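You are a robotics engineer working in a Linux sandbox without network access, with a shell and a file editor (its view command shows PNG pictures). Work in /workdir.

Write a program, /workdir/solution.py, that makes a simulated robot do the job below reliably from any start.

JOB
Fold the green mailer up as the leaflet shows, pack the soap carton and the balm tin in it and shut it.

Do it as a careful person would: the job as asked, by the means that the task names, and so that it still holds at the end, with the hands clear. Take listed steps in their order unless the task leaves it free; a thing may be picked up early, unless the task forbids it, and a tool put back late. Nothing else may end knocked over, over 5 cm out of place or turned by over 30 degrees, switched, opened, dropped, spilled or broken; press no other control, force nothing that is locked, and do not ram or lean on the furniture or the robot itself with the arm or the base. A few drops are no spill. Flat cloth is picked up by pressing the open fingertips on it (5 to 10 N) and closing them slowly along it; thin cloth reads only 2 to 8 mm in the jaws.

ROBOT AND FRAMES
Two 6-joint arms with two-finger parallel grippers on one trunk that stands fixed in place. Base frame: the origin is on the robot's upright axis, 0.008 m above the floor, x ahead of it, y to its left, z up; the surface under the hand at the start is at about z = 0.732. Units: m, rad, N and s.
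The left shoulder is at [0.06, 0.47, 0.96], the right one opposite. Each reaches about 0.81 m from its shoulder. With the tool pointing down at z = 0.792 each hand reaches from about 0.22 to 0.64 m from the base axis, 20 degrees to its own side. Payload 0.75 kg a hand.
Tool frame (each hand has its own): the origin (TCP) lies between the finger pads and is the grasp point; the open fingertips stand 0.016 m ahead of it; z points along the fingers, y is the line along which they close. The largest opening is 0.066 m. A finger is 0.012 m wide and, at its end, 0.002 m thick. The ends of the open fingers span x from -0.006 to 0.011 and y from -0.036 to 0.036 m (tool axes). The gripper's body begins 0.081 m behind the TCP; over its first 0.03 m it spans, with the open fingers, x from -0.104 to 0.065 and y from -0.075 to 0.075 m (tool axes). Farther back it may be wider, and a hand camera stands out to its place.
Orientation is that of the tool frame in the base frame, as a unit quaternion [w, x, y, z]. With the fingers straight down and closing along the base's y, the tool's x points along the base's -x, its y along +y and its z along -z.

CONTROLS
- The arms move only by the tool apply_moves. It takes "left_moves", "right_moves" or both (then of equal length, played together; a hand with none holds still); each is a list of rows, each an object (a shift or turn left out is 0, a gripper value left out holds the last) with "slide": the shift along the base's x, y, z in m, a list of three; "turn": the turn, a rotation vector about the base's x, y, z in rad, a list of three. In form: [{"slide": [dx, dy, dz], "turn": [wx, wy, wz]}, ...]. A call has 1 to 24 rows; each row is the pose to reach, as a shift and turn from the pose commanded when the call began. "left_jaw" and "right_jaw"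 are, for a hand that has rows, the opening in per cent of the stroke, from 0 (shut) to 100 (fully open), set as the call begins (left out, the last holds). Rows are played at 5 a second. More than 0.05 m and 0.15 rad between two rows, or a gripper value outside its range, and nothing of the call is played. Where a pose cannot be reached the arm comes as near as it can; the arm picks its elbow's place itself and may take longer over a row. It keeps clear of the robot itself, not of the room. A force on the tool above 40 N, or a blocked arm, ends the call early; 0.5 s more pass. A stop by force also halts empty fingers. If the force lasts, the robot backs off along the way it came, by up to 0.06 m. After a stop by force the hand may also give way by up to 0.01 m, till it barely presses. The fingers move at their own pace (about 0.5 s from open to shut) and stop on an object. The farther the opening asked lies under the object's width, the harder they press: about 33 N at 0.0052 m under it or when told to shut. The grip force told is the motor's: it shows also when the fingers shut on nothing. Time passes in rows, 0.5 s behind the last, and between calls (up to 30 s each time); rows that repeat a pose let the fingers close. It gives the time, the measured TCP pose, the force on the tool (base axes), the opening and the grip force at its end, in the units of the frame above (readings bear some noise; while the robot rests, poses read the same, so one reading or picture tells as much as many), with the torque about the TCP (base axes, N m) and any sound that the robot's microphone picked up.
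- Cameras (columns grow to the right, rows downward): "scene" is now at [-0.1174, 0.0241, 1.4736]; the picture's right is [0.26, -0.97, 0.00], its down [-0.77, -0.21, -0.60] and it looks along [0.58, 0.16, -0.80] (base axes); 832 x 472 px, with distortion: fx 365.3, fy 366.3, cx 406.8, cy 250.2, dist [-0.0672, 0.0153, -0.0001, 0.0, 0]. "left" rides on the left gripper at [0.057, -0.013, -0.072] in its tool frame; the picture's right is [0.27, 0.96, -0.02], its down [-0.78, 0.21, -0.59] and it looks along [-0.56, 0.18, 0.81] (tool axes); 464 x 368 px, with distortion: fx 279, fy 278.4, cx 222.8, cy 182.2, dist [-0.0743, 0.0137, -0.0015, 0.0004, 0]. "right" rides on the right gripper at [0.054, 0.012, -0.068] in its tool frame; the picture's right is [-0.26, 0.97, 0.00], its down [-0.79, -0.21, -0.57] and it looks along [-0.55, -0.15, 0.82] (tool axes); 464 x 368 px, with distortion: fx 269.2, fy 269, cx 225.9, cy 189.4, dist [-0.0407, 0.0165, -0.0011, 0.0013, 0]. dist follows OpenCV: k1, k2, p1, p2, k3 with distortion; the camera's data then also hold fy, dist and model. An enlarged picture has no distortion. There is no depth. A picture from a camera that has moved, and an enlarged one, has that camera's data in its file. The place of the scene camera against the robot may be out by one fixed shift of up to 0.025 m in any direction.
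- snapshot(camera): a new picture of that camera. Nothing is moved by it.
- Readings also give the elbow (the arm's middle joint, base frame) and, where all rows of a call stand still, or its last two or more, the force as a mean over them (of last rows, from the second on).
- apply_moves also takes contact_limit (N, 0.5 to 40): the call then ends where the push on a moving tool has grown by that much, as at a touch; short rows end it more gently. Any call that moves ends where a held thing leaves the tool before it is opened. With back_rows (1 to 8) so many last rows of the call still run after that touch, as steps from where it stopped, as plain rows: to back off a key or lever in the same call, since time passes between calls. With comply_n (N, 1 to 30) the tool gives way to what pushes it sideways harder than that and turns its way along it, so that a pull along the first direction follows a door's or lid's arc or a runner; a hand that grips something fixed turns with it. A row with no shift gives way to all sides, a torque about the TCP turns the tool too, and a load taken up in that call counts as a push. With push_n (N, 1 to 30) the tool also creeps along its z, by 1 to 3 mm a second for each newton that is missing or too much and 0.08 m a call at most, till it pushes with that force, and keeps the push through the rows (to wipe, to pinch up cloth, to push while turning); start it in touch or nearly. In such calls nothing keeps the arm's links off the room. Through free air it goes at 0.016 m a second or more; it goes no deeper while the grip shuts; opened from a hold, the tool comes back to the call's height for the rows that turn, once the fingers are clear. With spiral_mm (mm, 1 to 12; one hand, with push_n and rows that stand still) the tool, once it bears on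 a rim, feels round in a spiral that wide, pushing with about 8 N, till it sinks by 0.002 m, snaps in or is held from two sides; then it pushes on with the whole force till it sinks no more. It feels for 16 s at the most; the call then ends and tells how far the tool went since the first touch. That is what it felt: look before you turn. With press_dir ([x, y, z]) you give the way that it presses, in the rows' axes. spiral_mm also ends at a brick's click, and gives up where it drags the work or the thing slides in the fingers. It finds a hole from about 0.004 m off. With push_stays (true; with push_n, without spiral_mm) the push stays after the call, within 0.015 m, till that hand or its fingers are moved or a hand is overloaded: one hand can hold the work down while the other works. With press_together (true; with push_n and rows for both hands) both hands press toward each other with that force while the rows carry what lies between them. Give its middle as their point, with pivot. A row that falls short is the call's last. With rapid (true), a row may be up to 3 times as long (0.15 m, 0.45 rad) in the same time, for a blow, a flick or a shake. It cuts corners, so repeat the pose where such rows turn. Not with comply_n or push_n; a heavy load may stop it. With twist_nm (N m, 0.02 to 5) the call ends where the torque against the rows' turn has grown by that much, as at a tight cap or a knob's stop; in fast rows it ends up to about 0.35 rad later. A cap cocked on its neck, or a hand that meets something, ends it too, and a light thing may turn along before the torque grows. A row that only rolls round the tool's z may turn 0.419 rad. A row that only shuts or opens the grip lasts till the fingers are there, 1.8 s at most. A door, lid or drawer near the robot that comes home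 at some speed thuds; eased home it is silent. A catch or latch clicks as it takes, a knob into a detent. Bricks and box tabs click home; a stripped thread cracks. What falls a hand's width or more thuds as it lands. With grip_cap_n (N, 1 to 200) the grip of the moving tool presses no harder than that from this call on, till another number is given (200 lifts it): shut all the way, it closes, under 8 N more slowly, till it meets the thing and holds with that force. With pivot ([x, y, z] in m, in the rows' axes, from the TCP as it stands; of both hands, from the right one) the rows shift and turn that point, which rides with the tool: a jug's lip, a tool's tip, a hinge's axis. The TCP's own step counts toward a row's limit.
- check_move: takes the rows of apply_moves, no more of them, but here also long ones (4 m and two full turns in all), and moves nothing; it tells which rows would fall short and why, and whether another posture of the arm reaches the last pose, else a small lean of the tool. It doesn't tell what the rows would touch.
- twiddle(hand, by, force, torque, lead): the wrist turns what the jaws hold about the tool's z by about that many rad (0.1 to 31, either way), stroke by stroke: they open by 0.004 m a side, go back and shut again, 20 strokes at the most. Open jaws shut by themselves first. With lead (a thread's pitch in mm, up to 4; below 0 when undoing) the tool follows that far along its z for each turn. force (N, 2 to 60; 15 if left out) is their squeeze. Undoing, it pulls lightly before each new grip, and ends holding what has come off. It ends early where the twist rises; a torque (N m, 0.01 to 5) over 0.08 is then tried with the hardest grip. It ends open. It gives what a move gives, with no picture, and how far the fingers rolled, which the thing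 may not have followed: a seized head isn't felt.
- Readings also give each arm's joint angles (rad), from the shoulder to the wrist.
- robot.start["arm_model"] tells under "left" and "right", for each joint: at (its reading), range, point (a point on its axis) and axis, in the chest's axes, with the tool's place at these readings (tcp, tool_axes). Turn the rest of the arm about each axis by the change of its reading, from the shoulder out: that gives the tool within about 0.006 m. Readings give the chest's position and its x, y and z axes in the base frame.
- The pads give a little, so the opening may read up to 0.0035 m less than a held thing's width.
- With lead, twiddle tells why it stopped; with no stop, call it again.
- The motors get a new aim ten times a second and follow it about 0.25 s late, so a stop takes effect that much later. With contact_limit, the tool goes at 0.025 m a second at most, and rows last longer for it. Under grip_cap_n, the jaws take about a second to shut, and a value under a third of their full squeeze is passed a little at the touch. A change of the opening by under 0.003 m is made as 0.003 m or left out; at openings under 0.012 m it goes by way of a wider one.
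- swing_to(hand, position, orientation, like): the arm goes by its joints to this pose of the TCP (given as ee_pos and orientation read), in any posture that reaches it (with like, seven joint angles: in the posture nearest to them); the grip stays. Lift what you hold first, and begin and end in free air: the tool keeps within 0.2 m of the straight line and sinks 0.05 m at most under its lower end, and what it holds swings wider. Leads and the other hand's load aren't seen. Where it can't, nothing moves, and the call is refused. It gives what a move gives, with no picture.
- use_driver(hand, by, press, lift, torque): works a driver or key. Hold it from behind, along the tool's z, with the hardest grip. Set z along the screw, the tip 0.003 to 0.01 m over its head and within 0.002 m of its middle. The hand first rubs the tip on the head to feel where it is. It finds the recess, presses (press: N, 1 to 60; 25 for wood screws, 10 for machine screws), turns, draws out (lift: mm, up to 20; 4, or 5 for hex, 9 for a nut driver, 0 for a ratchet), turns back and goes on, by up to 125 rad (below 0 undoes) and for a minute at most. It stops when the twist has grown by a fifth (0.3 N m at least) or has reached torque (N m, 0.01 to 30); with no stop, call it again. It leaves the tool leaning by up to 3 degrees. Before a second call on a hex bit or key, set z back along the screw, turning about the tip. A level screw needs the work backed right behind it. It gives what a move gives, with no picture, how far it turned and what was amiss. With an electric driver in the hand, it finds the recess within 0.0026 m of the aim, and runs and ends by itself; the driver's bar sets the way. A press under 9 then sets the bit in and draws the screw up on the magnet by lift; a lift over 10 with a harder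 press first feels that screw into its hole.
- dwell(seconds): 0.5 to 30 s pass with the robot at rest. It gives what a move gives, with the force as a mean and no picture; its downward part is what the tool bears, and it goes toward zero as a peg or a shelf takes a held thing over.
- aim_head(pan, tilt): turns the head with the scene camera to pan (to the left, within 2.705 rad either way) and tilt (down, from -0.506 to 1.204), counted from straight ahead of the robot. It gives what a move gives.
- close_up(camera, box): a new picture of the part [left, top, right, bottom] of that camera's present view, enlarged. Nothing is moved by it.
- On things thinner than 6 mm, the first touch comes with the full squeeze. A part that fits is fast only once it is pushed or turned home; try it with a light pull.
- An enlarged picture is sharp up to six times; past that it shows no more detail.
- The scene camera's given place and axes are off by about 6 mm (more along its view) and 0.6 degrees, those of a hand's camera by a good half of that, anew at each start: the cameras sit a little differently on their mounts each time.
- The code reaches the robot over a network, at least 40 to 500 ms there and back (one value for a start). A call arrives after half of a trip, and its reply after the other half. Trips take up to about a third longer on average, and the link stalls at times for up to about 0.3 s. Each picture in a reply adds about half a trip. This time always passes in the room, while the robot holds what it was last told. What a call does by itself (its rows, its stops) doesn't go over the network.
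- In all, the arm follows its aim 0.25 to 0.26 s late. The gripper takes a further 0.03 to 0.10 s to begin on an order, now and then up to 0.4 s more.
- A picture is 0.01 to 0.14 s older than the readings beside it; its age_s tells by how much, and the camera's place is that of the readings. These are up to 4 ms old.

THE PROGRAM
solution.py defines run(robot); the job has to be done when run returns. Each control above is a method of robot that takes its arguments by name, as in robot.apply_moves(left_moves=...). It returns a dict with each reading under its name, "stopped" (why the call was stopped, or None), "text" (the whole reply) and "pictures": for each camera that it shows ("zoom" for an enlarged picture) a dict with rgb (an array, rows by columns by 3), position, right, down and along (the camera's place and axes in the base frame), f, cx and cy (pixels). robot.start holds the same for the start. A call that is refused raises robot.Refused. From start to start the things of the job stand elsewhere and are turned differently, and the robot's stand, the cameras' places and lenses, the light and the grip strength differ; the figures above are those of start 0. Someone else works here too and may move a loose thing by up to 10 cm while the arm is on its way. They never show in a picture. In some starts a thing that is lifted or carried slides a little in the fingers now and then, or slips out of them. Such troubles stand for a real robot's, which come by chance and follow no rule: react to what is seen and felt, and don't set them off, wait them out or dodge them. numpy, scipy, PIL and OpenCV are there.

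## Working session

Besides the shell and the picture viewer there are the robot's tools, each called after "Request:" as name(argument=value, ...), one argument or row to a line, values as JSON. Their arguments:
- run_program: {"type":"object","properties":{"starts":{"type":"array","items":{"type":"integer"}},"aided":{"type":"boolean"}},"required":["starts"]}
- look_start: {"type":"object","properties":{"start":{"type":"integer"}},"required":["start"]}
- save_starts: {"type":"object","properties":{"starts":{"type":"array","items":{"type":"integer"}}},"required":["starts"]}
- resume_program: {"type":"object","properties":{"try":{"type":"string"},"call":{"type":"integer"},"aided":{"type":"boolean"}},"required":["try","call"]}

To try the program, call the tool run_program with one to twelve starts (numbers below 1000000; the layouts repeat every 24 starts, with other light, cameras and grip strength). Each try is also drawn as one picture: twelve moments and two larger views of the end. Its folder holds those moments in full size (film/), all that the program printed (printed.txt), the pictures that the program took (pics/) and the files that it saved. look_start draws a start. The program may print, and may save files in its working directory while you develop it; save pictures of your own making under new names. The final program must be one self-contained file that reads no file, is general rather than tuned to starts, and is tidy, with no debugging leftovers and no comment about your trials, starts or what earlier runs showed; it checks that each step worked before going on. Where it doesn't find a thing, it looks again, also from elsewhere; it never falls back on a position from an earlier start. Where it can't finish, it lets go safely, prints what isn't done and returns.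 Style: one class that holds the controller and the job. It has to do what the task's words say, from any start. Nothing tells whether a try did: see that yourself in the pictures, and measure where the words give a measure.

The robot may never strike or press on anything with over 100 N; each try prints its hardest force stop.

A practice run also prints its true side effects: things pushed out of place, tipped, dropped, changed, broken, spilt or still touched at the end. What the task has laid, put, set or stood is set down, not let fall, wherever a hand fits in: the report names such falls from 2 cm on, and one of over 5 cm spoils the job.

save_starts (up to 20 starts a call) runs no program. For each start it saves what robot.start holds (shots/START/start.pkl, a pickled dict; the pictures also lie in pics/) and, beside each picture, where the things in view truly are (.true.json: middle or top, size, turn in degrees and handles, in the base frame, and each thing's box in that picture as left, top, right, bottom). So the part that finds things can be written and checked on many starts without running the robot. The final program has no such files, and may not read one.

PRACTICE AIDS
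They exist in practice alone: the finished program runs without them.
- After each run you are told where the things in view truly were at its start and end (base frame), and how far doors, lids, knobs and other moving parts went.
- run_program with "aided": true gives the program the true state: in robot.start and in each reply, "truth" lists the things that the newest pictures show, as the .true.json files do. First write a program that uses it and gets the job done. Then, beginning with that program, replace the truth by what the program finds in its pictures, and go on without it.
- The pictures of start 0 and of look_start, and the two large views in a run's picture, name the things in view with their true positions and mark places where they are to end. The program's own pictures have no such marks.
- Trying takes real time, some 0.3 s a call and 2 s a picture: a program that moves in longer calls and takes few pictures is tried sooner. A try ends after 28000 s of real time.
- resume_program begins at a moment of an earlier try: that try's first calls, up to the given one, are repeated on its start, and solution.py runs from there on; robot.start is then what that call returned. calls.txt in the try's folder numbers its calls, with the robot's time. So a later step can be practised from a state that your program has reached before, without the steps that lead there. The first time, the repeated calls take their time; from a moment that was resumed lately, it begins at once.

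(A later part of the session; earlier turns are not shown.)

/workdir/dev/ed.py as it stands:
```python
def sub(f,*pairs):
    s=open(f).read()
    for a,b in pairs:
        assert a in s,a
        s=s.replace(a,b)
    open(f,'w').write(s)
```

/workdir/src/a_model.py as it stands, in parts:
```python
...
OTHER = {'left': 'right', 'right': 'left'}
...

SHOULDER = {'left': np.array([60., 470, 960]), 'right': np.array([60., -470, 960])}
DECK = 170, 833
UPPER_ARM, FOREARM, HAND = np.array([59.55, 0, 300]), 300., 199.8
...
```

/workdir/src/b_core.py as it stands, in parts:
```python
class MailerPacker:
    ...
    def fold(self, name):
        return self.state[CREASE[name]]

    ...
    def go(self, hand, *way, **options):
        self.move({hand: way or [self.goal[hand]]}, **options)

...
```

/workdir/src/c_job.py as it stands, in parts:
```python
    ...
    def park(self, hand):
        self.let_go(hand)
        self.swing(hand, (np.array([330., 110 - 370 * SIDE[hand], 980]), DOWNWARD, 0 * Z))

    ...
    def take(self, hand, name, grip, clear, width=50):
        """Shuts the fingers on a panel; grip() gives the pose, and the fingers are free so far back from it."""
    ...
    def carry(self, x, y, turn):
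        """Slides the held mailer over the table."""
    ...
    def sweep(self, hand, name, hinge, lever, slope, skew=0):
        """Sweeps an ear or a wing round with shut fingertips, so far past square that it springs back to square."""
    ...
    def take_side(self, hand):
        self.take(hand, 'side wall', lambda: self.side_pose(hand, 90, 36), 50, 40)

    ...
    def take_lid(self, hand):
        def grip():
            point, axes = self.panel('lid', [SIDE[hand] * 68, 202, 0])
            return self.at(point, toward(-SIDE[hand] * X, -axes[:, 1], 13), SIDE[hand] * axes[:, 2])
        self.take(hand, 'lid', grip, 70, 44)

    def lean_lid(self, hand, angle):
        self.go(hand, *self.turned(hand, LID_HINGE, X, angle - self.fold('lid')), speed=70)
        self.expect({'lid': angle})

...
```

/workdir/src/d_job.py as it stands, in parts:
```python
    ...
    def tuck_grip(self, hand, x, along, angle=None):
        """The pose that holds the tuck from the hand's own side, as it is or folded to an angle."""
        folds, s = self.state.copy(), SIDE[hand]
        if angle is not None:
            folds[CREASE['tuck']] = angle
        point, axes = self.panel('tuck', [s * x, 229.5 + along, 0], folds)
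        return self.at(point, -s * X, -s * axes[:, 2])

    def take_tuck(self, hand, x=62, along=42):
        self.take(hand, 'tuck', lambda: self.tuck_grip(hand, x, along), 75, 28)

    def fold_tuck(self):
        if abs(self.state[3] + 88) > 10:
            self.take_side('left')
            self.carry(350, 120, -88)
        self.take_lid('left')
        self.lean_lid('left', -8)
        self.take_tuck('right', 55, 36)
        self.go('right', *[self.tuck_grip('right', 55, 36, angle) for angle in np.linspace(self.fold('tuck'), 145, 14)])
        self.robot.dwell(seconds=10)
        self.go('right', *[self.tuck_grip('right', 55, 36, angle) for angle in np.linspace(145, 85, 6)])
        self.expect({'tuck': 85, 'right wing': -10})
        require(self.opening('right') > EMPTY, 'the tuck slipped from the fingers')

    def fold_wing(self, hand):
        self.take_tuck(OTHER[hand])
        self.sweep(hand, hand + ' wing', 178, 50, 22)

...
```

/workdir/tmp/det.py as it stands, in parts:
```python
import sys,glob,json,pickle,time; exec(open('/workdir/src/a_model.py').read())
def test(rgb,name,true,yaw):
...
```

```bash
cd /workdir; ls runs/092_start36/film runs/092_start36/*.jpg | tail -32; ./lg 092_35 385 412 200; ./lg 092_37 385 405 200
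```

```text
runs/092_start36/fit_387.jpg
runs/092_start36/fit_398.jpg
runs/092_start36/fit_406.jpg
runs/092_start36/fit_416.jpg
runs/092_start36/fit_418.jpg
runs/092_start36/fit_419.jpg
runs/092_start36/fit_425.jpg
runs/092_start36/fit_433.jpg
runs/092_start36/fit_442.jpg
runs/092_start36/fit_444.jpg
runs/092_start36/fit_445.jpg
runs/092_start36/fit_461.jpg
runs/092_start36/top_01_soap.jpg
runs/092_start36/top_02_soap.jpg
runs/092_start36/top_03_soap.jpg
runs/092_start36/top_04_balm.jpg
runs/092_start36/top_05_balm.jpg
runs/092_start36/top_06_balm.jpg

runs/092_start36/film:
00_0s.png
01_39s.png
02_75s.png
03_114s.png
04_168s.png
05_241s.png
06_307s.png
07_456s.png
08_631s.png
09_782s.png
10_917s.png
11_1044s.png
386 fold_tuck r 53,48,148 e-2,-2,1 F6,-9,6 w2.0 g33 M362,117,-86,t0 RW=-30 lid=-7 tuck=139
388 fold_tuck r 54,42,182 e-1,1,-1 F-9,12,-2 w1.6 g33 M360,117,-86,t0 RW=-14 b=91 lid=-9 tuck=84
388 ===== fold_tuck
389 jaws l -67,71,146 e0,2,-1 F2,11,-9 w30.8 g0 M360,116,-86,t0 RW=-14 b=91 lid=-9 tuck=84
390 withdraw l -172,72,180 e-1,-1,0 F1,4,-8 w30.8 g0 M359,116,-86,t0 RW=-14 b=91 lid=-9 tuck=84
391 swing l -184,94,145 e-1,0,1 F0,-9,4 w0.0 g26 M359,116,-86,t0 RW=-14 b=91 lid=-9 tuck=84
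392 fit 184/225 356,118,740,-86 off 3,-2,4,0 t0 lid=-6 tuck=83 RW=-10
393 sweep l -150,93,131 e0,1,-1 F0,2,5 w0.0 g26 M359,116,-86,t0 RW=-14 lid=-9 tuck=84
395 sweep l -48,43,124 e0,-1,-1 F-5,-10,4 w0.0 g26 M352,110,-85,t0 LW=148 RW=-14 b=91 lid=-14 tuck=89
397 sweep l -204,18,146 e0,1,-2 F0,11,-8 w0.0 g26 M352,110,-85,t0 LW=88 RW=-14 b=91 lid=-14 tuck=89
398 fit 169/206 348,111,740,-85 off 4,-1,3,0 t0 lid=-11 tuck=87 LW=88 RW=-13
398 ===== fold_wing_left
399 swing l -172,42,182 e0,1,-1 F1,-7,4 w28.0 g0 M352,110,-85,t0 LW=88 RW=-14 b=91 lid=-14 tuck=89
400 fit 165/204 348,112,740,-85 off 4,-2,3,0 t0 lid=-11 tuck=87 LW=88 RW=-13
401 handfit 106/137 [0.2 0.3 1.7]
402 take l -136,41,182 e1,0,-1 F-1,-7,5 w28.0 g0 M352,110,-85,t0 LW=88 RW=-14 b=91 lid=-14 tuck=89
403 take l -63,42,185 e-1,1,3 F-4,-8,6 w28.0 g0 M352,110,-85,t0 LW=100 RW=-14 lid=-14 tuck=89
404 jaws l -63,43,184 e-1,2,2 F-3,-4,4 w2.0 g33 M353,113,-85,t1 LW=88 RW=-14 lid=-14 tuck=88
405 jaws r 51,46,180 e1,1,-2 F-1,2,-5 w20.0 g0 M356,110,-85,t1 LW=88 RW=-14 lid=-14 tuck=88
406 withdraw r 160,42,188 e-1,1,-4 F-6,10,-10 w20.0 g0 M356,110,-85,t1 LW=88 RW=-14 b=91 lid=-14 tuck=88
407 swing r 183,97,140 e0,0,-2 F4,-10,2 w0.0 g26 M356,110,-85,t1 LW=88 RW=-14 b=91 lid=-14 tuck=88
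408 fit 181/220 351,112,740,-85 off 5,-2,4,0 t1 lid=-12 tuck=88 LW=87 RW=-15
409 sweep r 149,97,130 e-1,0,1 F6,-10,4 w0.0 g26 M356,110,-85,t1 LW=88 RW=-14 lid=-14 tuck=88
411 sweep r 47,49,128 e-1,0,2 F9,-12,5 w0.0 g26 M357,113,-85,t1 LW=88 RW=150 b=91 lid=-13 tuck=87
385 withdraw l -169,74,178 e0,0,-2 F1,1,-8 w30.8 g0 M366,123,-86,t0 RW=-15 b=91 lid=-10 tuck=86
386 swing l -183,94,145 e-1,1,1 F0,-8,3 w0.0 g26 M366,123,-86,t0 RW=-15 b=91 lid=-10 tuck=86
387 fit 167/210 355,122,729,-87 off 11,1,1,1 t0 lid=-6 tuck=84 RW=-14
388 sweep l -151,95,133 e0,3,1 F-2,1,4 w0.0 g26 M366,123,-86,t0 RW=-15 lid=-10 tuck=86
390 sweep l -47,41,124 e1,-2,-2 F-5,-8,4 w0.0 g26 M357,117,-85,t0 LW=151 RW=-15 b=91 lid=-16 tuck=90
392 sweep l -202,15,144 e2,-2,-3 F0,6,-9 w0.0 g26 M357,117,-85,t0 LW=90 RW=-15 b=91 lid=-15 tuck=90
393 fit 165/198 346,116,729,-85 off 11,1,1,0 t0 lid=-12 tuck=89 LW=90 RW=-14
393 ===== fold_wing_left
394 swing l -172,42,179 e0,-1,-3 F0,-7,5 w27.9 g0 M357,117,-85,t0 LW=90 RW=-15 b=91 lid=-15 tuck=90
395 fit 169/198 346,116,729,-85 off 11,1,1,0 t0 lid=-12 tuck=89 LW=90 RW=-15
396 handfit 75/103 [-0.6  0.6  0.6]
397 take l -137,41,181 e0,-1,-1 F0,5,-8 w27.9 g0 M357,117,-85,t0 LW=90 RW=-15 b=91 lid=-15 tuck=90
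398 take l -62,44,185 e0,1,2 F-5,-7,6 w27.7 g0 M357,117,-85,t0 LW=108 RW=-15 lid=-15 tuck=90
399 jaws l -62,44,183 e0,1,1 F-4,-7,5 w1.8 g34 M357,117,-85,t0 LW=90 RW=-15 lid=-15 tuck=90
400 jaws r 52,45,178 e1,0,-4 F-2,4,-7 w19.8 g0 M357,117,-85,t0 LW=90 RW=-15 lid=-15 tuck=90
401 withdraw r 161,43,187 e1,2,-5 F-5,10,-10 w19.8 g0 M357,117,-85,t0 LW=90 RW=-15 b=91 lid=-15 tuck=90
402 swing r 182,98,141 e-1,1,0 F5,-10,4 w0.0 g26 M357,117,-85,t0 LW=90 RW=-15 b=91 lid=-15 tuck=90
403 fit 182/198 346,116,729,-85 off 11,1,1,0 t0 lid=-12 tuck=88 LW=89 RW=-16
404 sweep r 151,96,129 e0,-2,1 F5,-10,4 w0.0 g26 M357,117,-85,t0 LW=90 RW=-15 lid=-15 tuck=90
```

```bash
cd /workdir; python3 - <<'E'
import cv2, numpy as np
ims=[cv2.imread(f'runs/092_start36/{n}') for n in ('fit_398.jpg','fit_406.jpg','fit_425.jpg','film/10_917s.png')]
ims=[cv2.resize(i,(int(i.shape[1]*480/i.shape[0]),480)) for i in ims]
w=max(ims[0].shape[1]+ims[1].shape[1],ims[2].shape[1]+ims[3].shape[1])
rows=[np.hstack(ims[:2]),np.hstack(ims[2:])]
cv2.imwrite('tmp/m.png',np.vstack([np.pad(r,((0,0),(0,w-r.shape[1]),(0,0))) for r in rows]))
E
sed -n 397,406p runs/092_start36/calls.txt; for d in runs/08[038]_* runs/092_*; do echo -n "${d#runs/} "; awk '/===== fold_tuck/{on=1} /===== fold_wing_right/{on=0} on && /sweep [lr] -?4[0-9],/{print $3,$8,$9,$10,$11}' $d/log.txt | tr '\n' '|'; grep -A1 "===== fold_tuck" $d/log.txt | tail -1 | awk '{printf " before %s", $9}';  grep "fold_tuck r" $d/log.txt | tail -1 | awk '{print " grip", $8}'; done
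```

```text
397 895.1 s apply_moves
398 895.2 s close_up
399 897.8 s apply_moves
400 903.3 s apply_moves
401 904.5 s apply_moves
402 913.2 s dwell
403 916.8 s apply_moves
404 916.9 s close_up
405 918.9 s close_up
406 920.6 s close_up
080_start0 l g26 M355,122,-83,t1 LW=159 RW=-14| before M361,121,-84,t0 grip g33
080_start2 080_start4 l g26 M358,116,-84,t0 LW=157 RW=-13| before M365,123,-86,t0 grip g33
080_start6 l g22 M352,117,-84,t0 LW=157 RW=-14| before M358,122,-85,t0 grip g28
080_start7 l g26 M350,113,-86,t0 LW=147 RW=-12|r g26 M353,116,-86,t1 LW=87 RW=150| before M355,120,-86,t0 grip g33
080_start8 l g25 M352,113,-83,t0 LW=159 RW=-13| before M366,118,-84,t0 grip g33
083_start11 l g26 M351,116,-84,t1 LW=157 RW=-14|r g26 M347,116,-85,t0 LW=94 RW=152| before M360,117,-85,t0 grip g33
083_start12 l g26 M349,116,-84,t0 LW=147 RW=-15|r g26 M349,117,-85,t0 LW=88 RW=153| before M356,122,-86,t0 grip g33
083_start13 l g26 M354,117,-87,t0 LW=148 RW=-15|r g26 M358,119,-88,t0 LW=88 RW=148| before M363,122,-87,t0 grip g33
083_start2 l g26 M349,114,-85,t0 LW=149 RW=-14|r g26 M350,116,-85,t0 LW=89 RW=151| before M357,121,-86,t0 grip g33
083_start5 l g22 M351,110,-86,t0 LW=147 RW=-14|r g22 M348,113,-88,t0 LW=87 RW=155| before M357,116,-88,t0 grip g28
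083_start9 l g26 M353,117,-87,t0 LW=148 RW=-15|r g26 M356,120,-87,t1 LW=88 RW=152| before M359,121,-87,t0 grip g33
088_start104 l g26 M354,115,-86,t0 LW=147 RW=-15|r g25 M353,117,-86,t0 LW=88 RW=152| before M361,121,-86,t0 grip g33
088_start25 088_start27 l g16 M355,105,-84,t0 LW=151 RW=-15|r g16 M356,109,-86,t1 LW=90 RW=152| before M361,112,-87,t0 grip g20
088_start34 088_start48 l g26 M355,117,-86,t0 LW=147 RW=-14|r g26 M356,119,-86,t1 LW=87 RW=151| before M360,122,-86,t0 grip g33
088_start55 l g21 M347,108,-85,t0 LW=151 RW=-13|r g21 M345,111,-85,t0 LW=90 RW=152| before M352,115,-86,t0 grip g27
092_start25 l g22 M351,112,-87,t0 LW=144 RW=-12|r g22 M352,116,-87,t1 LW=86 RW=149| before M355,117,-87,t0 grip g28
092_start28 l g26 M353,111,-85,t0 LW=151 RW=-14|r g26 M349,113,-86,t0 LW=90 RW=151| before M361,117,-87,t0 grip g33
092_start30 l g26 M351,121,-86,t0 LW=149 RW=-14|r g26 M348,123,-86,t0 LW=89 RW=149| before M355,124,-86,t0 grip g33
092_start32 l g26 M357,118,-86,t0 LW=148 RW=-14|r g26 M359,120,-86,t0 LW=88 RW=152| before M365,123,-86,t0 grip g33
092_start34 l g20 M360,113,-84,t0 LW=148 RW=-14|r g21 M356,116,-85,t0 LW=88 RW=155| before M366,121,-86,t0 grip g26
092_start35 l g26 M352,110,-85,t0 LW=148 RW=-14|r g26 M357,113,-85,t1 LW=88 RW=150| before M360,116,-86,t0 grip g33
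092_start36 l g16 M322,99,-64,t2 LW=11 RW=-14|l g16 M309,66,-39,t1 LW=12 RW=-14| before M358,122,-85,t0 grip g21
092_start37 l g26 M357,117,-85,t0 LW=151 RW=-15|r g25 M360,118,-85,t0 LW=90 RW=147| before M366,123,-86,t0 grip g33
```

View /workdir/tmp/m.png

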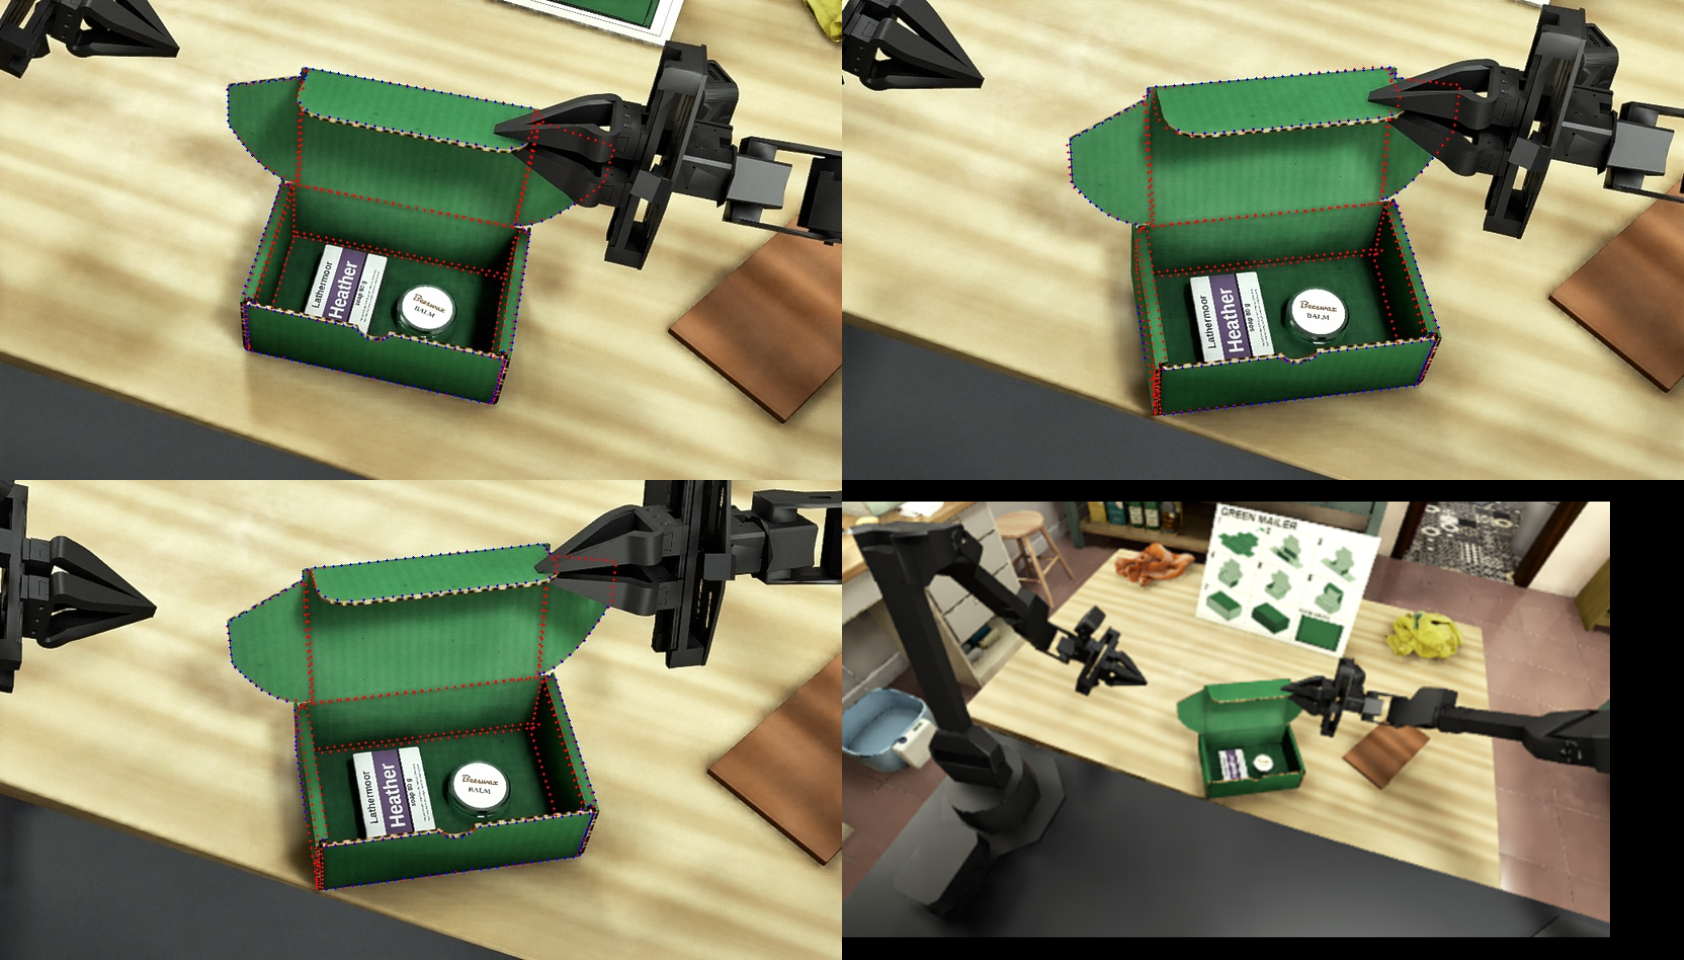

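```bash
cd /workdir; python3 - <<'E'
import sys; sys.path.insert(0,'dev')
from ed import sub
sub('src/d_job.py',
("""    def take_tuck(self, hand, x=62, along=42):
        self.take(hand, 'tuck', lambda: self.tuck_grip(hand, x, along), 75, 28)

    def fold_tuck(self):
        if abs(self.state[3] + 88) > 10:
            self.take_side('left')
            self.carry(350, 120, -88)
        self.take_lid('left')
        self.lean_lid('left', -8)
        self.take_tuck('right', 55, 36)
        self.go('right', *[self.tuck_grip('right', 55, 36, angle) for angle in np.linspace(self.fold('tuck'), 145, 14)])
        self.robot.dwell(seconds=10)
        self.go('right', *[self.tuck_grip('right', 55, 36, angle) for angle in np.linspace(145, 85, 6)])
""","""    def take_tuck(self, hand):
        \"\"\"Grips the folded tuck deeply, so that the box cannot turn in the fingers.\"\"\"
        self.take(hand, 'tuck', partial(self.tuck_grip, hand, 36, 38), 100, 24)

    def square_box(self):
        \"\"\"Brings the box to where both hands reach its lid.\"\"\"
        if np.abs(self.state[[0, 1, 3]] - CLOSING_PLACE) @ [1, 1, 3] > 55:
            self.park('right')
            self.take_side('left')
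            self.carry(*CLOSING_PLACE)

    def fold_tuck(self):
        grip = partial(self.tuck_grip, 'right', 55, 36)
        self.square_box()
        self.take_lid('left')
        self.lean_lid('left', -8)
        self.take('right', 'end of the tuck', grip, 75, 28)
        self.go('right', *map(grip, np.linspace(self.fold('tuck'), 145, 14)))
        self.robot.dwell(seconds=10)
        self.go('right', *map(grip, np.linspace(145, 85, 6)))
"""),
("""    def fold_wing(self, hand):
""","""    def fold_wing(self, hand):
        self.square_box()
"""))
sub('src/a_model.py',("""
SHOULDER = {""","""CLOSING_PLACE = 350, 115, -88

SHOULDER = {"""))
E
./mk a1 092_36 pack_balm_tin
```

```text
092_start36 call 365
```

Request:
resume_program(
  try="092_start36",
  call=365,
  aided=true,
)

```text
start 36: the program ran to its end; ended at 1149 s after 131 calls; force stops 0; side effects: none; picture: runs/093_start36/film.png
truly, at the start (base frame, m): green mailer middle [0.358, 0.235, 0.736], turned -101.0 degrees; soap carton middle [0.508, -0.197, 0.752], turned 97.0 degrees; green mailer inside top [0.362, 0.234, 0.738], turned -101.0 degrees; balm tin middle [0.427, -0.168, 0.751], turned 14.0 degrees; green mailer back wall middle [0.445, 0.218, 0.736], turned to -0.0 degrees (shut 90.0, open 0.0); green mailer left outer wall middle [0.383, 0.357, 0.736], turned to -0.0 degrees (shut 90.0, open 0.0); green mailer front wall middle [0.272, 0.252, 0.736], turned to 0.0 degrees (shut 90.0, open 0.0); green mailer left back ear middle [0.466, 0.331, 0.736], turned to 0.0 degrees (shut 90.0, open 0.0); green mailer left wall top middle [0.39, 0.392, 0.736], turned to 0.0 degrees (shut 90.0, open 0.0); green mailer left front ear middle [0.296, 0.365,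 0.736], turned to -0.0 degrees (shut 90.0, open 0.0); green mailer right inner wall middle [0.32, 0.045, 0.736], turned to 0.0 degrees (shut 90.0, open 0.0); green mailer left inner wall middle [0.396, 0.425, 0.736], turned to 0.0 degrees (shut 90.0, open 0.0); green mailer right outer wall middle [0.334, 0.112, 0.736], turned to -0.0 degrees (shut 90.0, open 0.0); green mailer lid middle [0.529, 0.201, 0.736], turned to -0.0 degrees (shut 90.0, open 0.0); green mailer right back ear middle [0.421, 0.105, 0.736], turned to 0.0 degrees (shut 90.0, open 0.0); green mailer left lid wing middle [0.55, 0.304, 0.736], turned to 0.0 degrees (shut 90.0, open 0.0)
truly, at the end (base frame, m): green mailer middle [0.338, 0.118, 0.736], turned -90.0 degrees; soap carton middle [0.334, 0.151, 0.747], turned 1.0 degrees; green mailer inside top [0.342, 0.118, 0.738], turned -90.0 degrees; balm tin middle [0.33, 0.084, 0.746], turned -106.0 degrees; order board middle [0.471, -0.178, 0.738], turned 60.0 degrees; green mailer left wall top middle [0.337, 0.208, 0.8], turned to 82.2 degrees (shut 90.0, open 0.0); green mailer right wall top middle [0.338, 0.028, 0.8], turned to 80.4 degrees (shut 90.0, open 0.0); green mailer left outer wall middle [0.337, 0.212, 0.768], turned to 89.6 degrees (shut 90.0, open 0.0); green mailer left inner wall middle [0.338, 0.205, 0.769], turned to 97.1 degrees (shut 90.0, open 0.0); green mailer right outer wall middle [0.338, 0.025, 0.768], turned to 89.6 degrees (shut 90.0, open 0.0); green mailer left lid wing middle [0.338, 0.201, 0.774], turned to 89.1 degrees (shut 90.0, open 0.0); green mailer right front ear middle [0.307, 0.028, 0.767], turned to 89.5 degrees (shut 90.0, open 0.0); green mailer right inner wall middle [0.338, 0.032, 0.769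], turned to 98.9 degrees (shut 90.0, open 0.0); green mailer right lid wing middle [0.339, 0.038, 0.774], turned to 93.5 degrees (shut 90.0, open 0.0); green mailer lid middle [0.338, 0.118, 0.797], turned to 91.2 degrees (shut 90.0, open 0.0); green mailer front wall middle [0.281, 0.118, 0.767], turned to 89.2 degrees (shut 90.0, open 0.0)
truly, parts that move: green mailer back wall turns from 90 (shut) to 0 (open) degrees: -0 at the start, -0.1 to 135.5 on the way, 91.2 at the end; green mailer left outer wall turns from 90 (shut) to 0 (open) degrees: -0 at the start, -0 to 90.4 on the way, 89.6 at the end; green mailer front wall turns from 90 (shut) to 0 (open) degrees: 0 at the start, 0 to 139.7 on the way, 89.2 at the end; green mailer left back ear turns from 90 (shut) to 0 (open) degrees: 0 at the start, -1.5 to 142.8 on the way, 89.5 at the end; green mailer left wall top turns from 90 (shut) to 0 (open) degrees: 0 at the start, -0.1 to 99.1 on the way, 82.2 at the end; green mailer left front ear turns from 90 (shut) to 0 (open) degrees: -0 at the start, -6.7 to 167.2 on the way, 89.5 at the end; green mailer right inner wall turns from 90 (shut) to 0 (open) degrees: 0 at the start, 0 to 100.8 on the way, 98.9 at the end; green mailer left inner wall turns from 90 (shut) to 0 (open) degrees: 0 at the start, 0 to 109.7 on the way, 97.1 at the end
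```

```bash
cd /workdir; ./lg 093_36 385 470 180
```

```text
386 swing r 164,67,207 e-1,0,-1 F4,-8,4 w27.4 g0 M351,118,-86,t0 b=90 f=89 lid=-10 tuck=22
387 fit 158/193 351,114,734,-87 off -0,4,0,1 t0 lid=-8 tuck=23
388 handfit 57/83 [ 1.2 -0.3 -0.2]
389 take r 129,68,209 e-1,0,1 F7,-10,5 w27.4 g0 M351,118,-86,t0 b=90 lid=-10 tuck=22
390 take r 55,67,210 e0,0,1 F9,-11,5 w27.4 g0 M351,118,-86,t0 b=90 lid=-10 tuck=22
391 jaws r 54,67,209 e-1,0,1 F7,-10,5 w2.0 g21 M351,118,-86,t0 b=90 lid=-10 tuck=22
393 fold_tuck r 55,48,149 e0,-2,2 F6,-10,6 w2.0 g21 M356,117,-85,t0 RW=-29 b=91 lid=-8 tuck=139
395 fold_tuck r 55,40,182 e0,0,0 F-7,6,0 w2.0 g21 M355,116,-85,t0 RW=-14 b=91 lid=-9 tuck=84
395 ===== fold_tuck
396 jaws r 55,40,180 e0,-1,-2 F-9,9,-9 w20.1 g0 M355,116,-85,t0 RW=-14 b=91 lid=-9 tuck=83
397 withdraw r 166,42,189 e1,2,-3 F-4,10,-9 w20.1 g0 M354,116,-85,t0 RW=-14 b=91 lid=-9 tuck=83
398 swing r 171,39,184 e0,0,1 F-2,1,3 w24.1 g0 M354,116,-85,t0 RW=-14 b=91 lid=-9 tuck=83
399 fit 167/205 355,113,734,-86 off -1,3,0,1 t0 lid=-6 tuck=82 RW=-14
400 handfit 76/103 [0.3 0.  0.4]
401 take r 137,32,183 e1,-2,0 F6,-9,5 w24.1 g0 M354,116,-85,t0 RW=-14 b=91 lid=-9 tuck=83
402 take r 36,36,184 e0,2,0 F9,-9,5 w24.1 g0 M354,116,-85,t0 RW=-14 b=91 lid=-9 tuck=83
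403 jaws r 35,36,184 e-1,3,0 F3,-2,2 w2.0 g21 M354,116,-85,t0 RW=-14 b=91 lid=-9 tuck=82
404 jaws l -69,69,149 e-1,1,3 F1,9,-7 w31.0 g0 M354,116,-85,t0 RW=-14 b=91 lid=-10 tuck=83
405 withdraw l -170,74,180 e0,0,0 F1,6,-9 w31.0 g0 M354,116,-85,t0 RW=-14 b=91 f=90 lid=-10 tuck=83
406 swing l -185,90,149 e-2,-1,3 F0,-8,3 w0.0 g16 M354,116,-85,t1 RW=-14 b=91 lid=-10 tuck=84
407 fit 168/208 355,113,734,-86 off -1,3,1,1 t1 lid=-7 tuck=82 RW=-13
408 sweep l -149,92,131 e1,-1,-1 F-1,-9,4 w0.0 g16 M354,117,-85,t1 RW=-14 b=91 lid=-10 tuck=84
410 sweep l -46,45,125 e2,1,-1 F-4,-8,4 w0.0 g16 M331,95,-61,t2 LW=11 RW=-14 b=90 lid=-16 tuck=90
412 sweep l -204,19,147 e0,1,-1 F1,9,-9 w0.0 g16 M327,99,-60,t3 LW=11 RW=-14 b=90 f=90 lid=-15 tuck=90
415 fit 144/178 332,93,734,-62 off -5,6,5,2 t3 lid=-14 tuck=92 LW=10 RW=-17
415 ! Trouble: the left wing does not stay folded
416 relax l -186,129,147 e0,1,0 F-2,-7,4 w0.0 g17 M327,99,-60,t3 LW=11 RW=-14 b=90 f=90 lid=-15 tuck=90
417 relax r 39,51,183 e0,1,-1 F5,-14,5 w2.3 g21 M328,99,-61,t3 LW=11 RW=-14 b=90 f=90 lid=-15 tuck=90
418 withdraw l -224,146,174 e0,1,0 F0,-2,-9 w0.0 g17 M328,99,-61,t3 LW=11 RW=-14 b=90 f=90 lid=-15 tuck=90
419 jaws r 39,52,185 e0,2,0 F2,-9,6 w17.2 g0 M328,99,-61,t0 LW=11 RW=-14 b=90 f=90 lid=-16 tuck=83
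420 withdraw r 165,-4,190 e2,1,-4 F0,12,-9 w17.2 g0 M329,98,-61,t0 LW=11 RW=-14 lid=-16 tuck=83
422 swing l -344,177,232 e2,2,2 F0,1,-7 w0.0 g17 M329,98,-61,t0 LW=11 RW=-14 b=90 f=90 lid=-16 tuck=83
424 swing r 309,-167,229 e-1,2,0 F-1,11,1 w17.2 g0 M329,98,-61,t0 LW=11 RW=-14 tuck=83
425 fit 211/219 330,95,734,-62 off -1,3,0,1 t0 lid=-13 tuck=82 LW=10 RW=-15
426 swing r 311,-172,229 e0,0,-1 F-2,10,-1 w17.2 g0 M329,98,-61,t0 LW=11 RW=-14 tuck=83
428 swing l -90,-32,115 e0,0,0 F2,-1,4 w39.9 g0 M329,98,-61,t0 LW=11 b=90 f=90 lid=-16 tuck=83
429 fit 168/171 330,95,734,-62 off -1,3,0,1 t0 lid=-13 tuck=82 LW=10 RW=-15
430 handfit 59/66 [ 1.3 -0.5  0.6]
431 take l -90,-19,83 e0,-1,1 F3,0,4 w39.9 g0 M329,98,-61,t0 LW=11 b=90 f=90 lid=-16 tuck=83
432 take l -90,-2,34 e0,-2,-2 F3,-1,6 w39.9 g0 M329,98,-61,t0 LW=11 b=90 f=90 lid=-20 tuck=100
433 jaws l -91,-1,34 e-1,-1,-2 F3,-1,7 w8.6 g21 M329,99,-61,t0 LW=11 b=90 f=90 lid=-20 tuck=101
434 carry l -91,-2,34 e-1,-2,-2 F9,6,-9 w8.6 g21 M348,119,-87,t0 LW=11 b=90 f=90 lid=-20 tuck=101
436 swing r 172,51,187 e1,1,2 F2,-4,4 w24.4 g0 M348,120,-87,t0 LW=11 RW=-14 b=90 f=90 lid=-20 tuck=101
437 fit 170/176 350,116,734,-88 off -2,4,0,1 t0 lid=-17 tuck=99 LW=11 RW=-16
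438 handfit 109/122 [ 0.8 -0.   0.3]
439 take r 136,52,175 e0,-3,0 F5,-8,4 w24.4 g0 M348,120,-87,t0 LW=11 RW=-14 b=90 f=90 lid=-20 tuck=101
440 take r 36,56,177 e0,0,2 F9,-9,5 w24.4 g0 M348,120,-88,t0 LW=11 RW=-14 b=90 f=90 lid=-20 tuck=101
441 jaws r 36,55,175 e0,0,1 F8,-9,5 w2.0 g20 M349,120,-88,t0 LW=11 RW=-14 b=90 f=90 lid=-19 tuck=100
442 jaws l -90,-1,34 e-1,-1,-2 F3,2,-6 w27.7 g0 M349,120,-88,t0 LW=11 RW=-14 b=90 f=90 lid=-20 tuck=100
443 withdraw l -91,-32,123 e-1,0,-1 F-1,1,-8 w27.7 g0 M349,120,-88,t0 LW=11 RW=-14 b=90 f=90 lid=-20 tuck=100
446 swing l -184,102,134 e-1,0,-4 F-1,2,3 w0.0 g17 M349,120,-88,t0 LW=11 RW=-14 b=90 lid=-19 tuck=100
447 fit 166/206 351,116,735,-88 off -2,4,-0,-0 t0 lid=-17 tuck=98 LW=10 RW=-14
448 sweep l -150,101,123 e0,-1,-1 F0,-9,5 w0.0 g16 M349,120,-88,t0 LW=11 RW=-14 b=90 lid=-19 tuck=100
450 sweep l -48,54,128 e0,-1,1 F-5,-10,5 w0.0 g17 M351,116,-85,t0 LW=148 RW=-14 b=90 lid=-19 tuck=100
452 sweep l -204,28,155 e1,-2,1 F1,6,-8 w0.0 g16 M351,116,-85,t0 LW=88 RW=-14 b=90 lid=-19 tuck=100
453 fit 166/200 352,112,735,-85 off -1,4,-0,0 t0 lid=-17 tuck=98 LW=88 RW=-15
453 ===== fold_wing_left
454 swing l -171,55,177 e0,1,1 F0,-6,5 w24.1 g0 M351,116,-85,t0 LW=88 RW=-14 b=90 lid=-19 tuck=100
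455 fit 165/199 352,112,735,-85 off -1,4,-0,0 t0 lid=-17 tuck=98 LW=88 RW=-15
456 handfit 78/108 [0.1 0.3 0.5]
457 take l -136,53,175 e0,-1,0 F-2,-7,5 w24.1 g0 M351,116,-85,t0 LW=88 RW=-14 b=90 lid=-19 tuck=100
458 take l -39,58,177 e-3,4,2 F-6,-8,5 w23.8 g0 M351,116,-85,t0 LW=145 RW=-14 b=90 lid=-19 tuck=100
459 jaws l -38,58,176 e-2,3,0 F-5,-4,4 w2.0 g21 M352,117,-85,t0 LW=137 RW=-14 b=90 lid=-19 tuck=99
460 jaws r 36,54,175 e1,3,0 F5,-7,4 w17.2 g0 M354,115,-85,t0 LW=136 RW=-14 b=90 lid=-17 tuck=98
461 withdraw r 171,47,182 e1,2,-3 F-4,10,-10 w17.2 g0 M355,115,-85,t0 LW=136 RW=-14 b=90 lid=-17 tuck=98
462 swing r 182,103,139 e0,1,1 F5,-12,5 w0.0 g16 M355,115,-85,t0 LW=135 RW=-14 b=90 lid=-17 tuck=98
463 fit 176/199 356,111,734,-85 off -1,4,0,0 t0 lid=-15 tuck=96 LW=99(#135) RW=-15
464 sweep r 150,100,126 e0,0,0 F7,-11,4 w0.0 g16 M355,115,-85,t0 LW=135 RW=-14 b=90 lid=-17 tuck=98
466 sweep r 47,52,126 e-1,-1,-1 F9,-13,4 w0.0 g17 M354,118,-87,t0 LW=133 RW=157 b=90 lid=-17 tuck=97
468 sweep r 204,27,150 e0,0,-3 F-5,10,-9 w0.0 g16 M354,118,-87,t0 LW=133 RW=94 b=90 lid=-17 tuck=97
469 fit 162/184 355,114,734,-88 off -1,4,0,1 t0 lid=-14 tuck=96 LW=103(#133) RW=106(#94)
469 ===== fold_wing_right
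```

```bash
cd /workdir; python3 - <<'E'
import sys; sys.path.insert(0,'dev')
from ed import sub
sub('src/d_job.py',
("""    def take_tuck(self, hand):
        \"\"\"Grips the folded tuck deeply, so that the box cannot turn in the fingers.\"\"\"
        self.take(hand, 'tuck', partial(self.tuck_grip, hand, 36, 38), 100, 24)
""","""    def take_tuck(self, hand, x=62, along=42):
        self.take(hand, 'tuck', partial(self.tuck_grip, hand, x, along), 75, 28)
"""),
("self.take('right', 'end of the tuck', grip, 75, 28)","self.take_tuck('right', 55, 36)"),
("""        self.square_box()
        self.take_tuck(OTHER[hand])
""","""        \"\"\"The other hand holds the tuck and bears down on it, so that the box does not turn away from the sweep.\"\"\"
        self.square_box()
        self.take_tuck(OTHER[hand])
        self.go(OTHER[hand], (*self.goal[OTHER[hand]][:2], -6 * Z))
"""))
E
./mk a1 092_36 pack_balm_tin
```

```text
092_start36 call 365
```

Request:
resume_program(
  try="092_start36",
  call=365,
  aided=true,
)

```text
start 36: the program ran to its end; ended at 1236 s after 167 calls; force stops 0; side effects: none; picture: runs/094_start36/film.png
truly, at the start (base frame, m): green mailer middle [0.358, 0.235, 0.736], turned -101.0 degrees; soap carton middle [0.508, -0.197, 0.752], turned 97.0 degrees; green mailer inside top [0.362, 0.234, 0.738], turned -101.0 degrees; balm tin middle [0.427, -0.168, 0.751], turned 14.0 degrees; green mailer back wall middle [0.445, 0.218, 0.736], turned to -0.0 degrees (shut 90.0, open 0.0); green mailer left outer wall middle [0.383, 0.357, 0.736], turned to -0.0 degrees (shut 90.0, open 0.0); green mailer front wall middle [0.272, 0.252, 0.736], turned to 0.0 degrees (shut 90.0, open 0.0); green mailer left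 back ear middle [0.466, 0.331, 0.736], turned to 0.0 degrees (shut 90.0, open 0.0); green mailer left wall top middle [0.39, 0.392, 0.736], turned to 0.0 degrees (shut 90.0, open 0.0); green mailer left front ear middle [0.296, 0.365, 0.736], turned to -0.0 degrees (shut 90.0, open 0.0); green mailer right inner wall middle [0.32, 0.045, 0.736], turned to 0.0 degrees (shut 90.0, open 0.0); green mailer left inner wall middle [0.396, 0.425, 0.736], turned to 0.0 degrees (shut 90.0, open 0.0); green mailer right outer wall middle [0.334, 0.112, 0.736], turned to -0.0 degrees (shut 90.0, open 0.0); green mailer lid middle [0.529, 0.201, 0.736], turned to -0.0 degrees (shut 90.0, open 0.0); green mailer right back ear middle [0.421, 0.105, 0.736], turned to 0.0 degrees (shut 90.0, open 0.0); green mailer left lid wing middle [0.55, 0.304, 0.736], turned to 0.0 degrees (shut 90.0, open 0.0)
truly, at the end (base frame, m): green mailer middle [0.325, 0.119, 0.736], turned -93.0 degrees; soap carton middle [0.325, 0.152, 0.747], turned -2.0 degrees; green mailer inside top [0.329, 0.119, 0.738], turned -93.0 degrees; balm tin middle [0.325, 0.087, 0.746], turned -107.0 degrees; order board middle [0.471, -0.178, 0.738], turned 60.0 degrees; green mailer left wall top middle [0.329, 0.21, 0.8], turned to 82.2 degrees (shut 90.0, open 0.0); green mailer right wall top middle [0.321, 0.029, 0.8], turned to 80.4 degrees (shut 90.0, open 0.0); green mailer left outer wall middle [0.33, 0.213, 0.768], turned to 89.6 degrees (shut 90.0, open 0.0); green mailer left inner wall middle [0.329, 0.206, 0.769], turned to 97.1 degrees (shut 90.0, open 0.0); green mailer left lid wing middle [0.33, 0.202, 0.774], turned to 89.5 degrees (shut 90.0, open 0.0); green mailer right outer wall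 middle [0.321, 0.026, 0.768], turned to 89.6 degrees (shut 90.0, open 0.0); green mailer right inner wall middle [0.321, 0.033, 0.769], turned to 98.9 degrees (shut 90.0, open 0.0); green mailer right front ear middle [0.289, 0.031, 0.767], turned to 89.5 degrees (shut 90.0, open 0.0); green mailer right lid wing middle [0.322, 0.039, 0.774], turned to 94.4 degrees (shut 90.0, open 0.0); green mailer lid middle [0.325, 0.119, 0.797], turned to 91.1 degrees (shut 90.0, open 0.0); green mailer front wall middle [0.268, 0.122, 0.767], turned to 89.2 degrees (shut 90.0, open 0.0)
truly, parts that move: green mailer back wall turns from 90 (shut) to 0 (open) degrees: -0 at the start, -0 to 91.2 on the way, 91.2 at the end; green mailer left outer wall turns from 90 (shut) to 0 (open) degrees: -0 at the start, -0 to 90 on the way, 89.6 at the end; green mailer front wall turns from 90 (shut) to 0 (open) degrees: 0 at the start, 0 to 89.6 on the way, 89.2 at the end; green mailer left back ear turns from 90 (shut) to 0 (open) degrees: 0 at the start, 0 to 89.5 on the way, 89.5 at the end; green mailer left wall top turns from 90 (shut) to 0 (open) degrees: 0 at the start, 0 to 82.4 on the way, 82.2 at the end; green mailer left front ear turns from 90 (shut) to 0 (open) degrees: -0 at the start, -0 to 89.6 on the way, 89.5 at the end; green mailer right inner wall turns from 90 (shut) to 0 (open) degrees: 0 at the start, 0 to 98.9 on the way, 98.9 at the end; green mailer left inner wall turns from 90 (shut) to 0 (open) degrees: 0 at the start, 0 to 98.9 on the way, 97.1 at the end
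```

```bash
cd /workdir; ./lg 094_36 393 470 160
```

```text
393 fold_tuck r 55,48,149 e0,-2,2 F5,-9,7 w2.0 g21 M357,117,-86,t0 RW=-28 b=91 f=89 lid=-7 tuck=138
395 fold_tuck r 55,40,183 e0,0,1 F-5,8,0 w2.0 g21 M355,117,-86,t0 RW=-14 b=91 f=89 lid=-9 tuck=84
395 ===== fold_tuck
396 fold_wing r 55,40,182 e0,0,0 F-2,0,9 w2.0 g21 M354,117,-86,t0 RW=-14 b=91 f=89 lid=-9 tuck=85
397 jaws l -69,72,149 e-1,2,2 F2,11,-9 w31.0 g0 M354,117,-86,t0 RW=-14 b=91 f=89 lid=-9 tuck=86
398 withdraw l -171,75,182 e-1,0,2 F0,6,-8 w31.0 g0 M354,117,-86,t0 RW=-14 b=91 f=89 lid=-9 tuck=86
399 swing l -183,94,146 e0,0,2 F1,-10,4 w0.0 g16 M354,117,-86,t0 RW=-14 b=91 f=89 lid=-9 tuck=86
400 fit 169/207 355,113,734,-87 off -1,4,0,1 t0 lid=-6 tuck=85 RW=-11
401 sweep l -150,92,132 e0,0,0 F-1,2,4 w0.0 g16 M354,117,-86,t0 RW=-14 b=91 f=89 lid=-9 tuck=86
403 sweep l -48,45,127 e0,2,2 F-4,-9,6 w0.0 g16 M319,83,-65,t0 LW=10 RW=-14 b=91 f=89 lid=-22 tuck=98
405 sweep l -204,16,148 e0,0,0 F0,9,-8 w0.0 g16 M316,82,-63,t0 LW=10 RW=-14 b=91 f=90 lid=-22 tuck=98
408 fit 193/204 317,79,734,-64 off -1,3,0,1 t0 lid=-18 tuck=96 LW=9 RW=-11
408 ! Trouble: the left wing does not stay folded
409 relax l -196,143,148 e0,0,1 F3,8,-9 w0.0 g16 M316,82,-63,t0 LW=10 RW=-14 b=91 f=90 lid=-22 tuck=98
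410 relax r 56,62,176 e2,0,0 F-4,13,0 w2.6 g21 M317,83,-64,t1 LW=10 RW=-14 b=91 f=90 lid=-22 tuck=98
411 withdraw l -236,158,173 e-2,-1,-1 F0,-1,-8 w0.0 g16 M317,83,-64,t1 LW=10 RW=-14 b=91 f=90 lid=-22 tuck=98
412 jaws r 56,61,177 e2,-1,1 F-3,11,-6 w19.5 g0 M317,83,-64,t0 LW=10 RW=-14 b=91 f=90 lid=-21 tuck=86
413 withdraw r 157,17,184 e3,0,-3 F-1,11,-10 w19.5 g0 M319,82,-65,t0 LW=10 RW=-14 b=91 f=90 lid=-18 tuck=83
415 swing l -358,184,232 e-1,0,2 F-1,1,-6 w0.0 g17 M319,82,-65,t0 LW=10 RW=-14 b=91 f=90 lid=-18 tuck=83
417 swing r 310,-145,228 e1,-4,-2 F-2,8,-2 w19.5 g0 M319,82,-65,t0 LW=10 RW=-14 f=90 lid=-18 tuck=83
418 fit 208/233 319,79,734,-66 off -0,3,0,1 t0 lid=-15 tuck=82 LW=10 RW=-14
419 swing r 312,-135,231 e1,-1,1 F2,-7,-2 w19.5 g0 M319,82,-65,t0 LW=10 RW=-14 f=90 lid=-18 tuck=83
421 swing l -90,-31,114 e0,1,-1 F2,0,4 w39.9 g0 M319,82,-65,t0 LW=10 b=91 f=90 lid=-18 tuck=83
422 fit 166/172 320,78,734,-66 off -1,4,0,1 t0 lid=-15 tuck=81 LW=10 RW=-15
423 handfit 64/66 [ 1.3 -0.8  0.6]
424 take l -90,-19,81 e0,0,-1 F2,-1,5 w39.9 g0 M319,82,-65,t0 LW=10 b=91 f=90 lid=-18 tuck=83
425 take l -90,-1,36 e0,-1,0 F2,-2,6 w39.9 g0 M319,82,-65,t0 LW=10 b=90 f=90 lid=-22 tuck=98
426 jaws l -90,-2,36 e0,-2,0 F3,-1,8 w8.6 g21 M319,82,-65,t0 LW=10 b=90 f=90 lid=-22 tuck=99
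427 carry l -89,-1,35 e1,-1,-1 F10,6,-7 w8.6 g21 M348,117,-88,t0 LW=10 b=90 f=90 lid=-21 tuck=99
429 swing r 172,51,187 e0,2,-1 F4,-7,5 w27.4 g0 M348,118,-88,t0 LW=10 RW=-14 b=90 f=90 lid=-21 tuck=99
430 fit 170/177 350,113,734,-89 off -2,5,0,1 t0 lid=-18 tuck=97 LW=9 RW=-16
431 handfit 100/111 [ 1.2 -0.5  0.8]
432 take r 136,52,177 e-1,-1,0 F5,-8,5 w27.4 g0 M348,118,-88,t0 LW=10 RW=-14 b=90 f=90 lid=-21 tuck=99
433 take r 61,53,177 e-1,0,0 F7,-9,5 w27.4 g0 M348,118,-88,t0 LW=10 RW=-14 b=90 f=90 lid=-21 tuck=99
434 jaws r 61,54,177 e-1,1,0 F6,-9,4 w2.0 g21 M348,118,-88,t0 LW=10 RW=-14 b=90 f=90 lid=-21 tuck=99
435 fold_wing r 61,53,176 e-1,0,-2 F-6,6,7 w2.3 g21 M348,118,-88,t0 LW=10 RW=-14 b=90 f=90 lid=-21 tuck=100
436 jaws l -92,-2,35 e-1,-1,-1 F1,2,-5 w27.7 g0 M348,118,-88,t0 LW=10 RW=-14 b=90 f=90 lid=-21 tuck=101
437 withdraw l -91,-33,125 e0,0,1 F0,1,-9 w27.7 g0 M348,117,-88,t0 LW=10 RW=-14 f=90 lid=-21 tuck=101
440 swing l -182,104,137 e1,1,0 F-1,3,4 w0.0 g16 M348,117,-88,t0 LW=10 RW=-14 b=90 lid=-21 tuck=101
441 fit 173/212 349,114,735,-89 off -1,3,-0,1 t0 lid=-18 tuck=99 LW=9 RW=-13
442 sweep l -150,103,123 e0,0,-1 F-1,-3,4 w0.0 g16 M348,117,-88,t0 LW=10 RW=-14 b=90 lid=-21 tuck=101
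444 sweep l -53,60,129 e-5,3,2 F-6,-9,4 w0.0 g17 M314,82,-67,t2 LW=16 RW=-14 b=90 lid=-32 tuck=111
446 sweep l -204,30,155 e0,-2,0 F0,9,-7 w0.0 g17 M308,79,-63,t2 LW=16 RW=-14 b=90 f=90 lid=-31 tuck=111
449 fit 170/203 311,74,735,-65 off -3,5,2,2 t1 lid=-30 tuck=110 LW=8(#16) RW=-17
449 ! Trouble: the left wing does not stay folded
450 relax l -194,160,156 e0,-2,1 F3,11,-7 w0.0 g17 M308,79,-63,t1 LW=16 RW=-14 b=90 f=90 lid=-31 tuck=110
451 relax r 61,74,168 e0,0,0 F1,-3,0 w2.3 g21 M308,79,-63,t1 LW=16 RW=-14 b=90 f=90 lid=-31 tuck=110
452 withdraw l -231,177,183 e1,-2,1 F1,-2,-8 w0.0 g17 M308,79,-63,t1 LW=16 RW=-14 b=90 f=90 lid=-31 tuck=110
453 jaws r 61,74,168 e0,0,1 F0,1,2 w19.5 g0 M308,79,-64,t0 LW=16 RW=-14 b=90 f=90 lid=-21 tuck=93
454 withdraw r 163,30,177 e2,1,-2 F0,10,-9 w19.1 g0 M319,72,-72,t0 LW=15 RW=-14 b=90 f=90 lid=-17 tuck=83
456 swing l -360,189,232 e0,1,3 F-1,3,-4 w0.0 g16 M319,72,-72,t0 LW=15 RW=-14 b=90 f=90 lid=-17 tuck=83
458 swing r 309,-131,228 e0,-1,-1 F-3,10,0 w19.1 g0 M319,72,-72,t0 LW=15 RW=-14 f=90 lid=-17 tuck=83
459 fit 200/224 320,68,735,-72 off -1,4,-0,0 t0 lid=-15 tuck=82 LW=15 RW=-15
460 swing r 315,-96,228 e1,-1,-1 F0,1,-5 w19.1 g0 M319,72,-72,t0 LW=15 RW=-14 f=90 lid=-17 tuck=83
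462 swing l -89,-34,115 e1,-2,0 F3,0,4 w39.9 g0 M319,72,-72,t0 LW=15 b=90 f=90 lid=-17 tuck=83
463 fit 167/178 320,68,735,-72 off -1,4,-0,0 t0 lid=-15 tuck=82 LW=15 RW=-15
464 handfit 68/71 [ 0.6 -0.6  0.2]
465 take l -91,-21,82 e-1,-2,0 F3,0,4 w39.9 g0 M319,72,-72,t0 LW=15 b=90 f=90 lid=-17 tuck=83
466 take l -92,1,35 e-2,1,-1 F0,0,6 w39.9 g0 M319,72,-72,t0 LW=15 b=90 f=90 lid=-22 tuck=100
467 jaws l -91,1,34 e-1,1,-2 F4,-1,3 w8.6 g21 M318,73,-72,t0 LW=15 b=90 f=90 lid=-22 tuck=100
468 carry l -92,1,34 e-2,1,-2 F9,7,-9 w8.6 g21 M346,121,-88,t0 LW=15 b=90 f=90 lid=-21 tuck=101
470 swing r 172,53,187 e0,2,0 F4,-9,5 w28.4 g0 M346,121,-89,t0 LW=15 RW=-14 b=90 f=90 lid=-21 tuck=101
```

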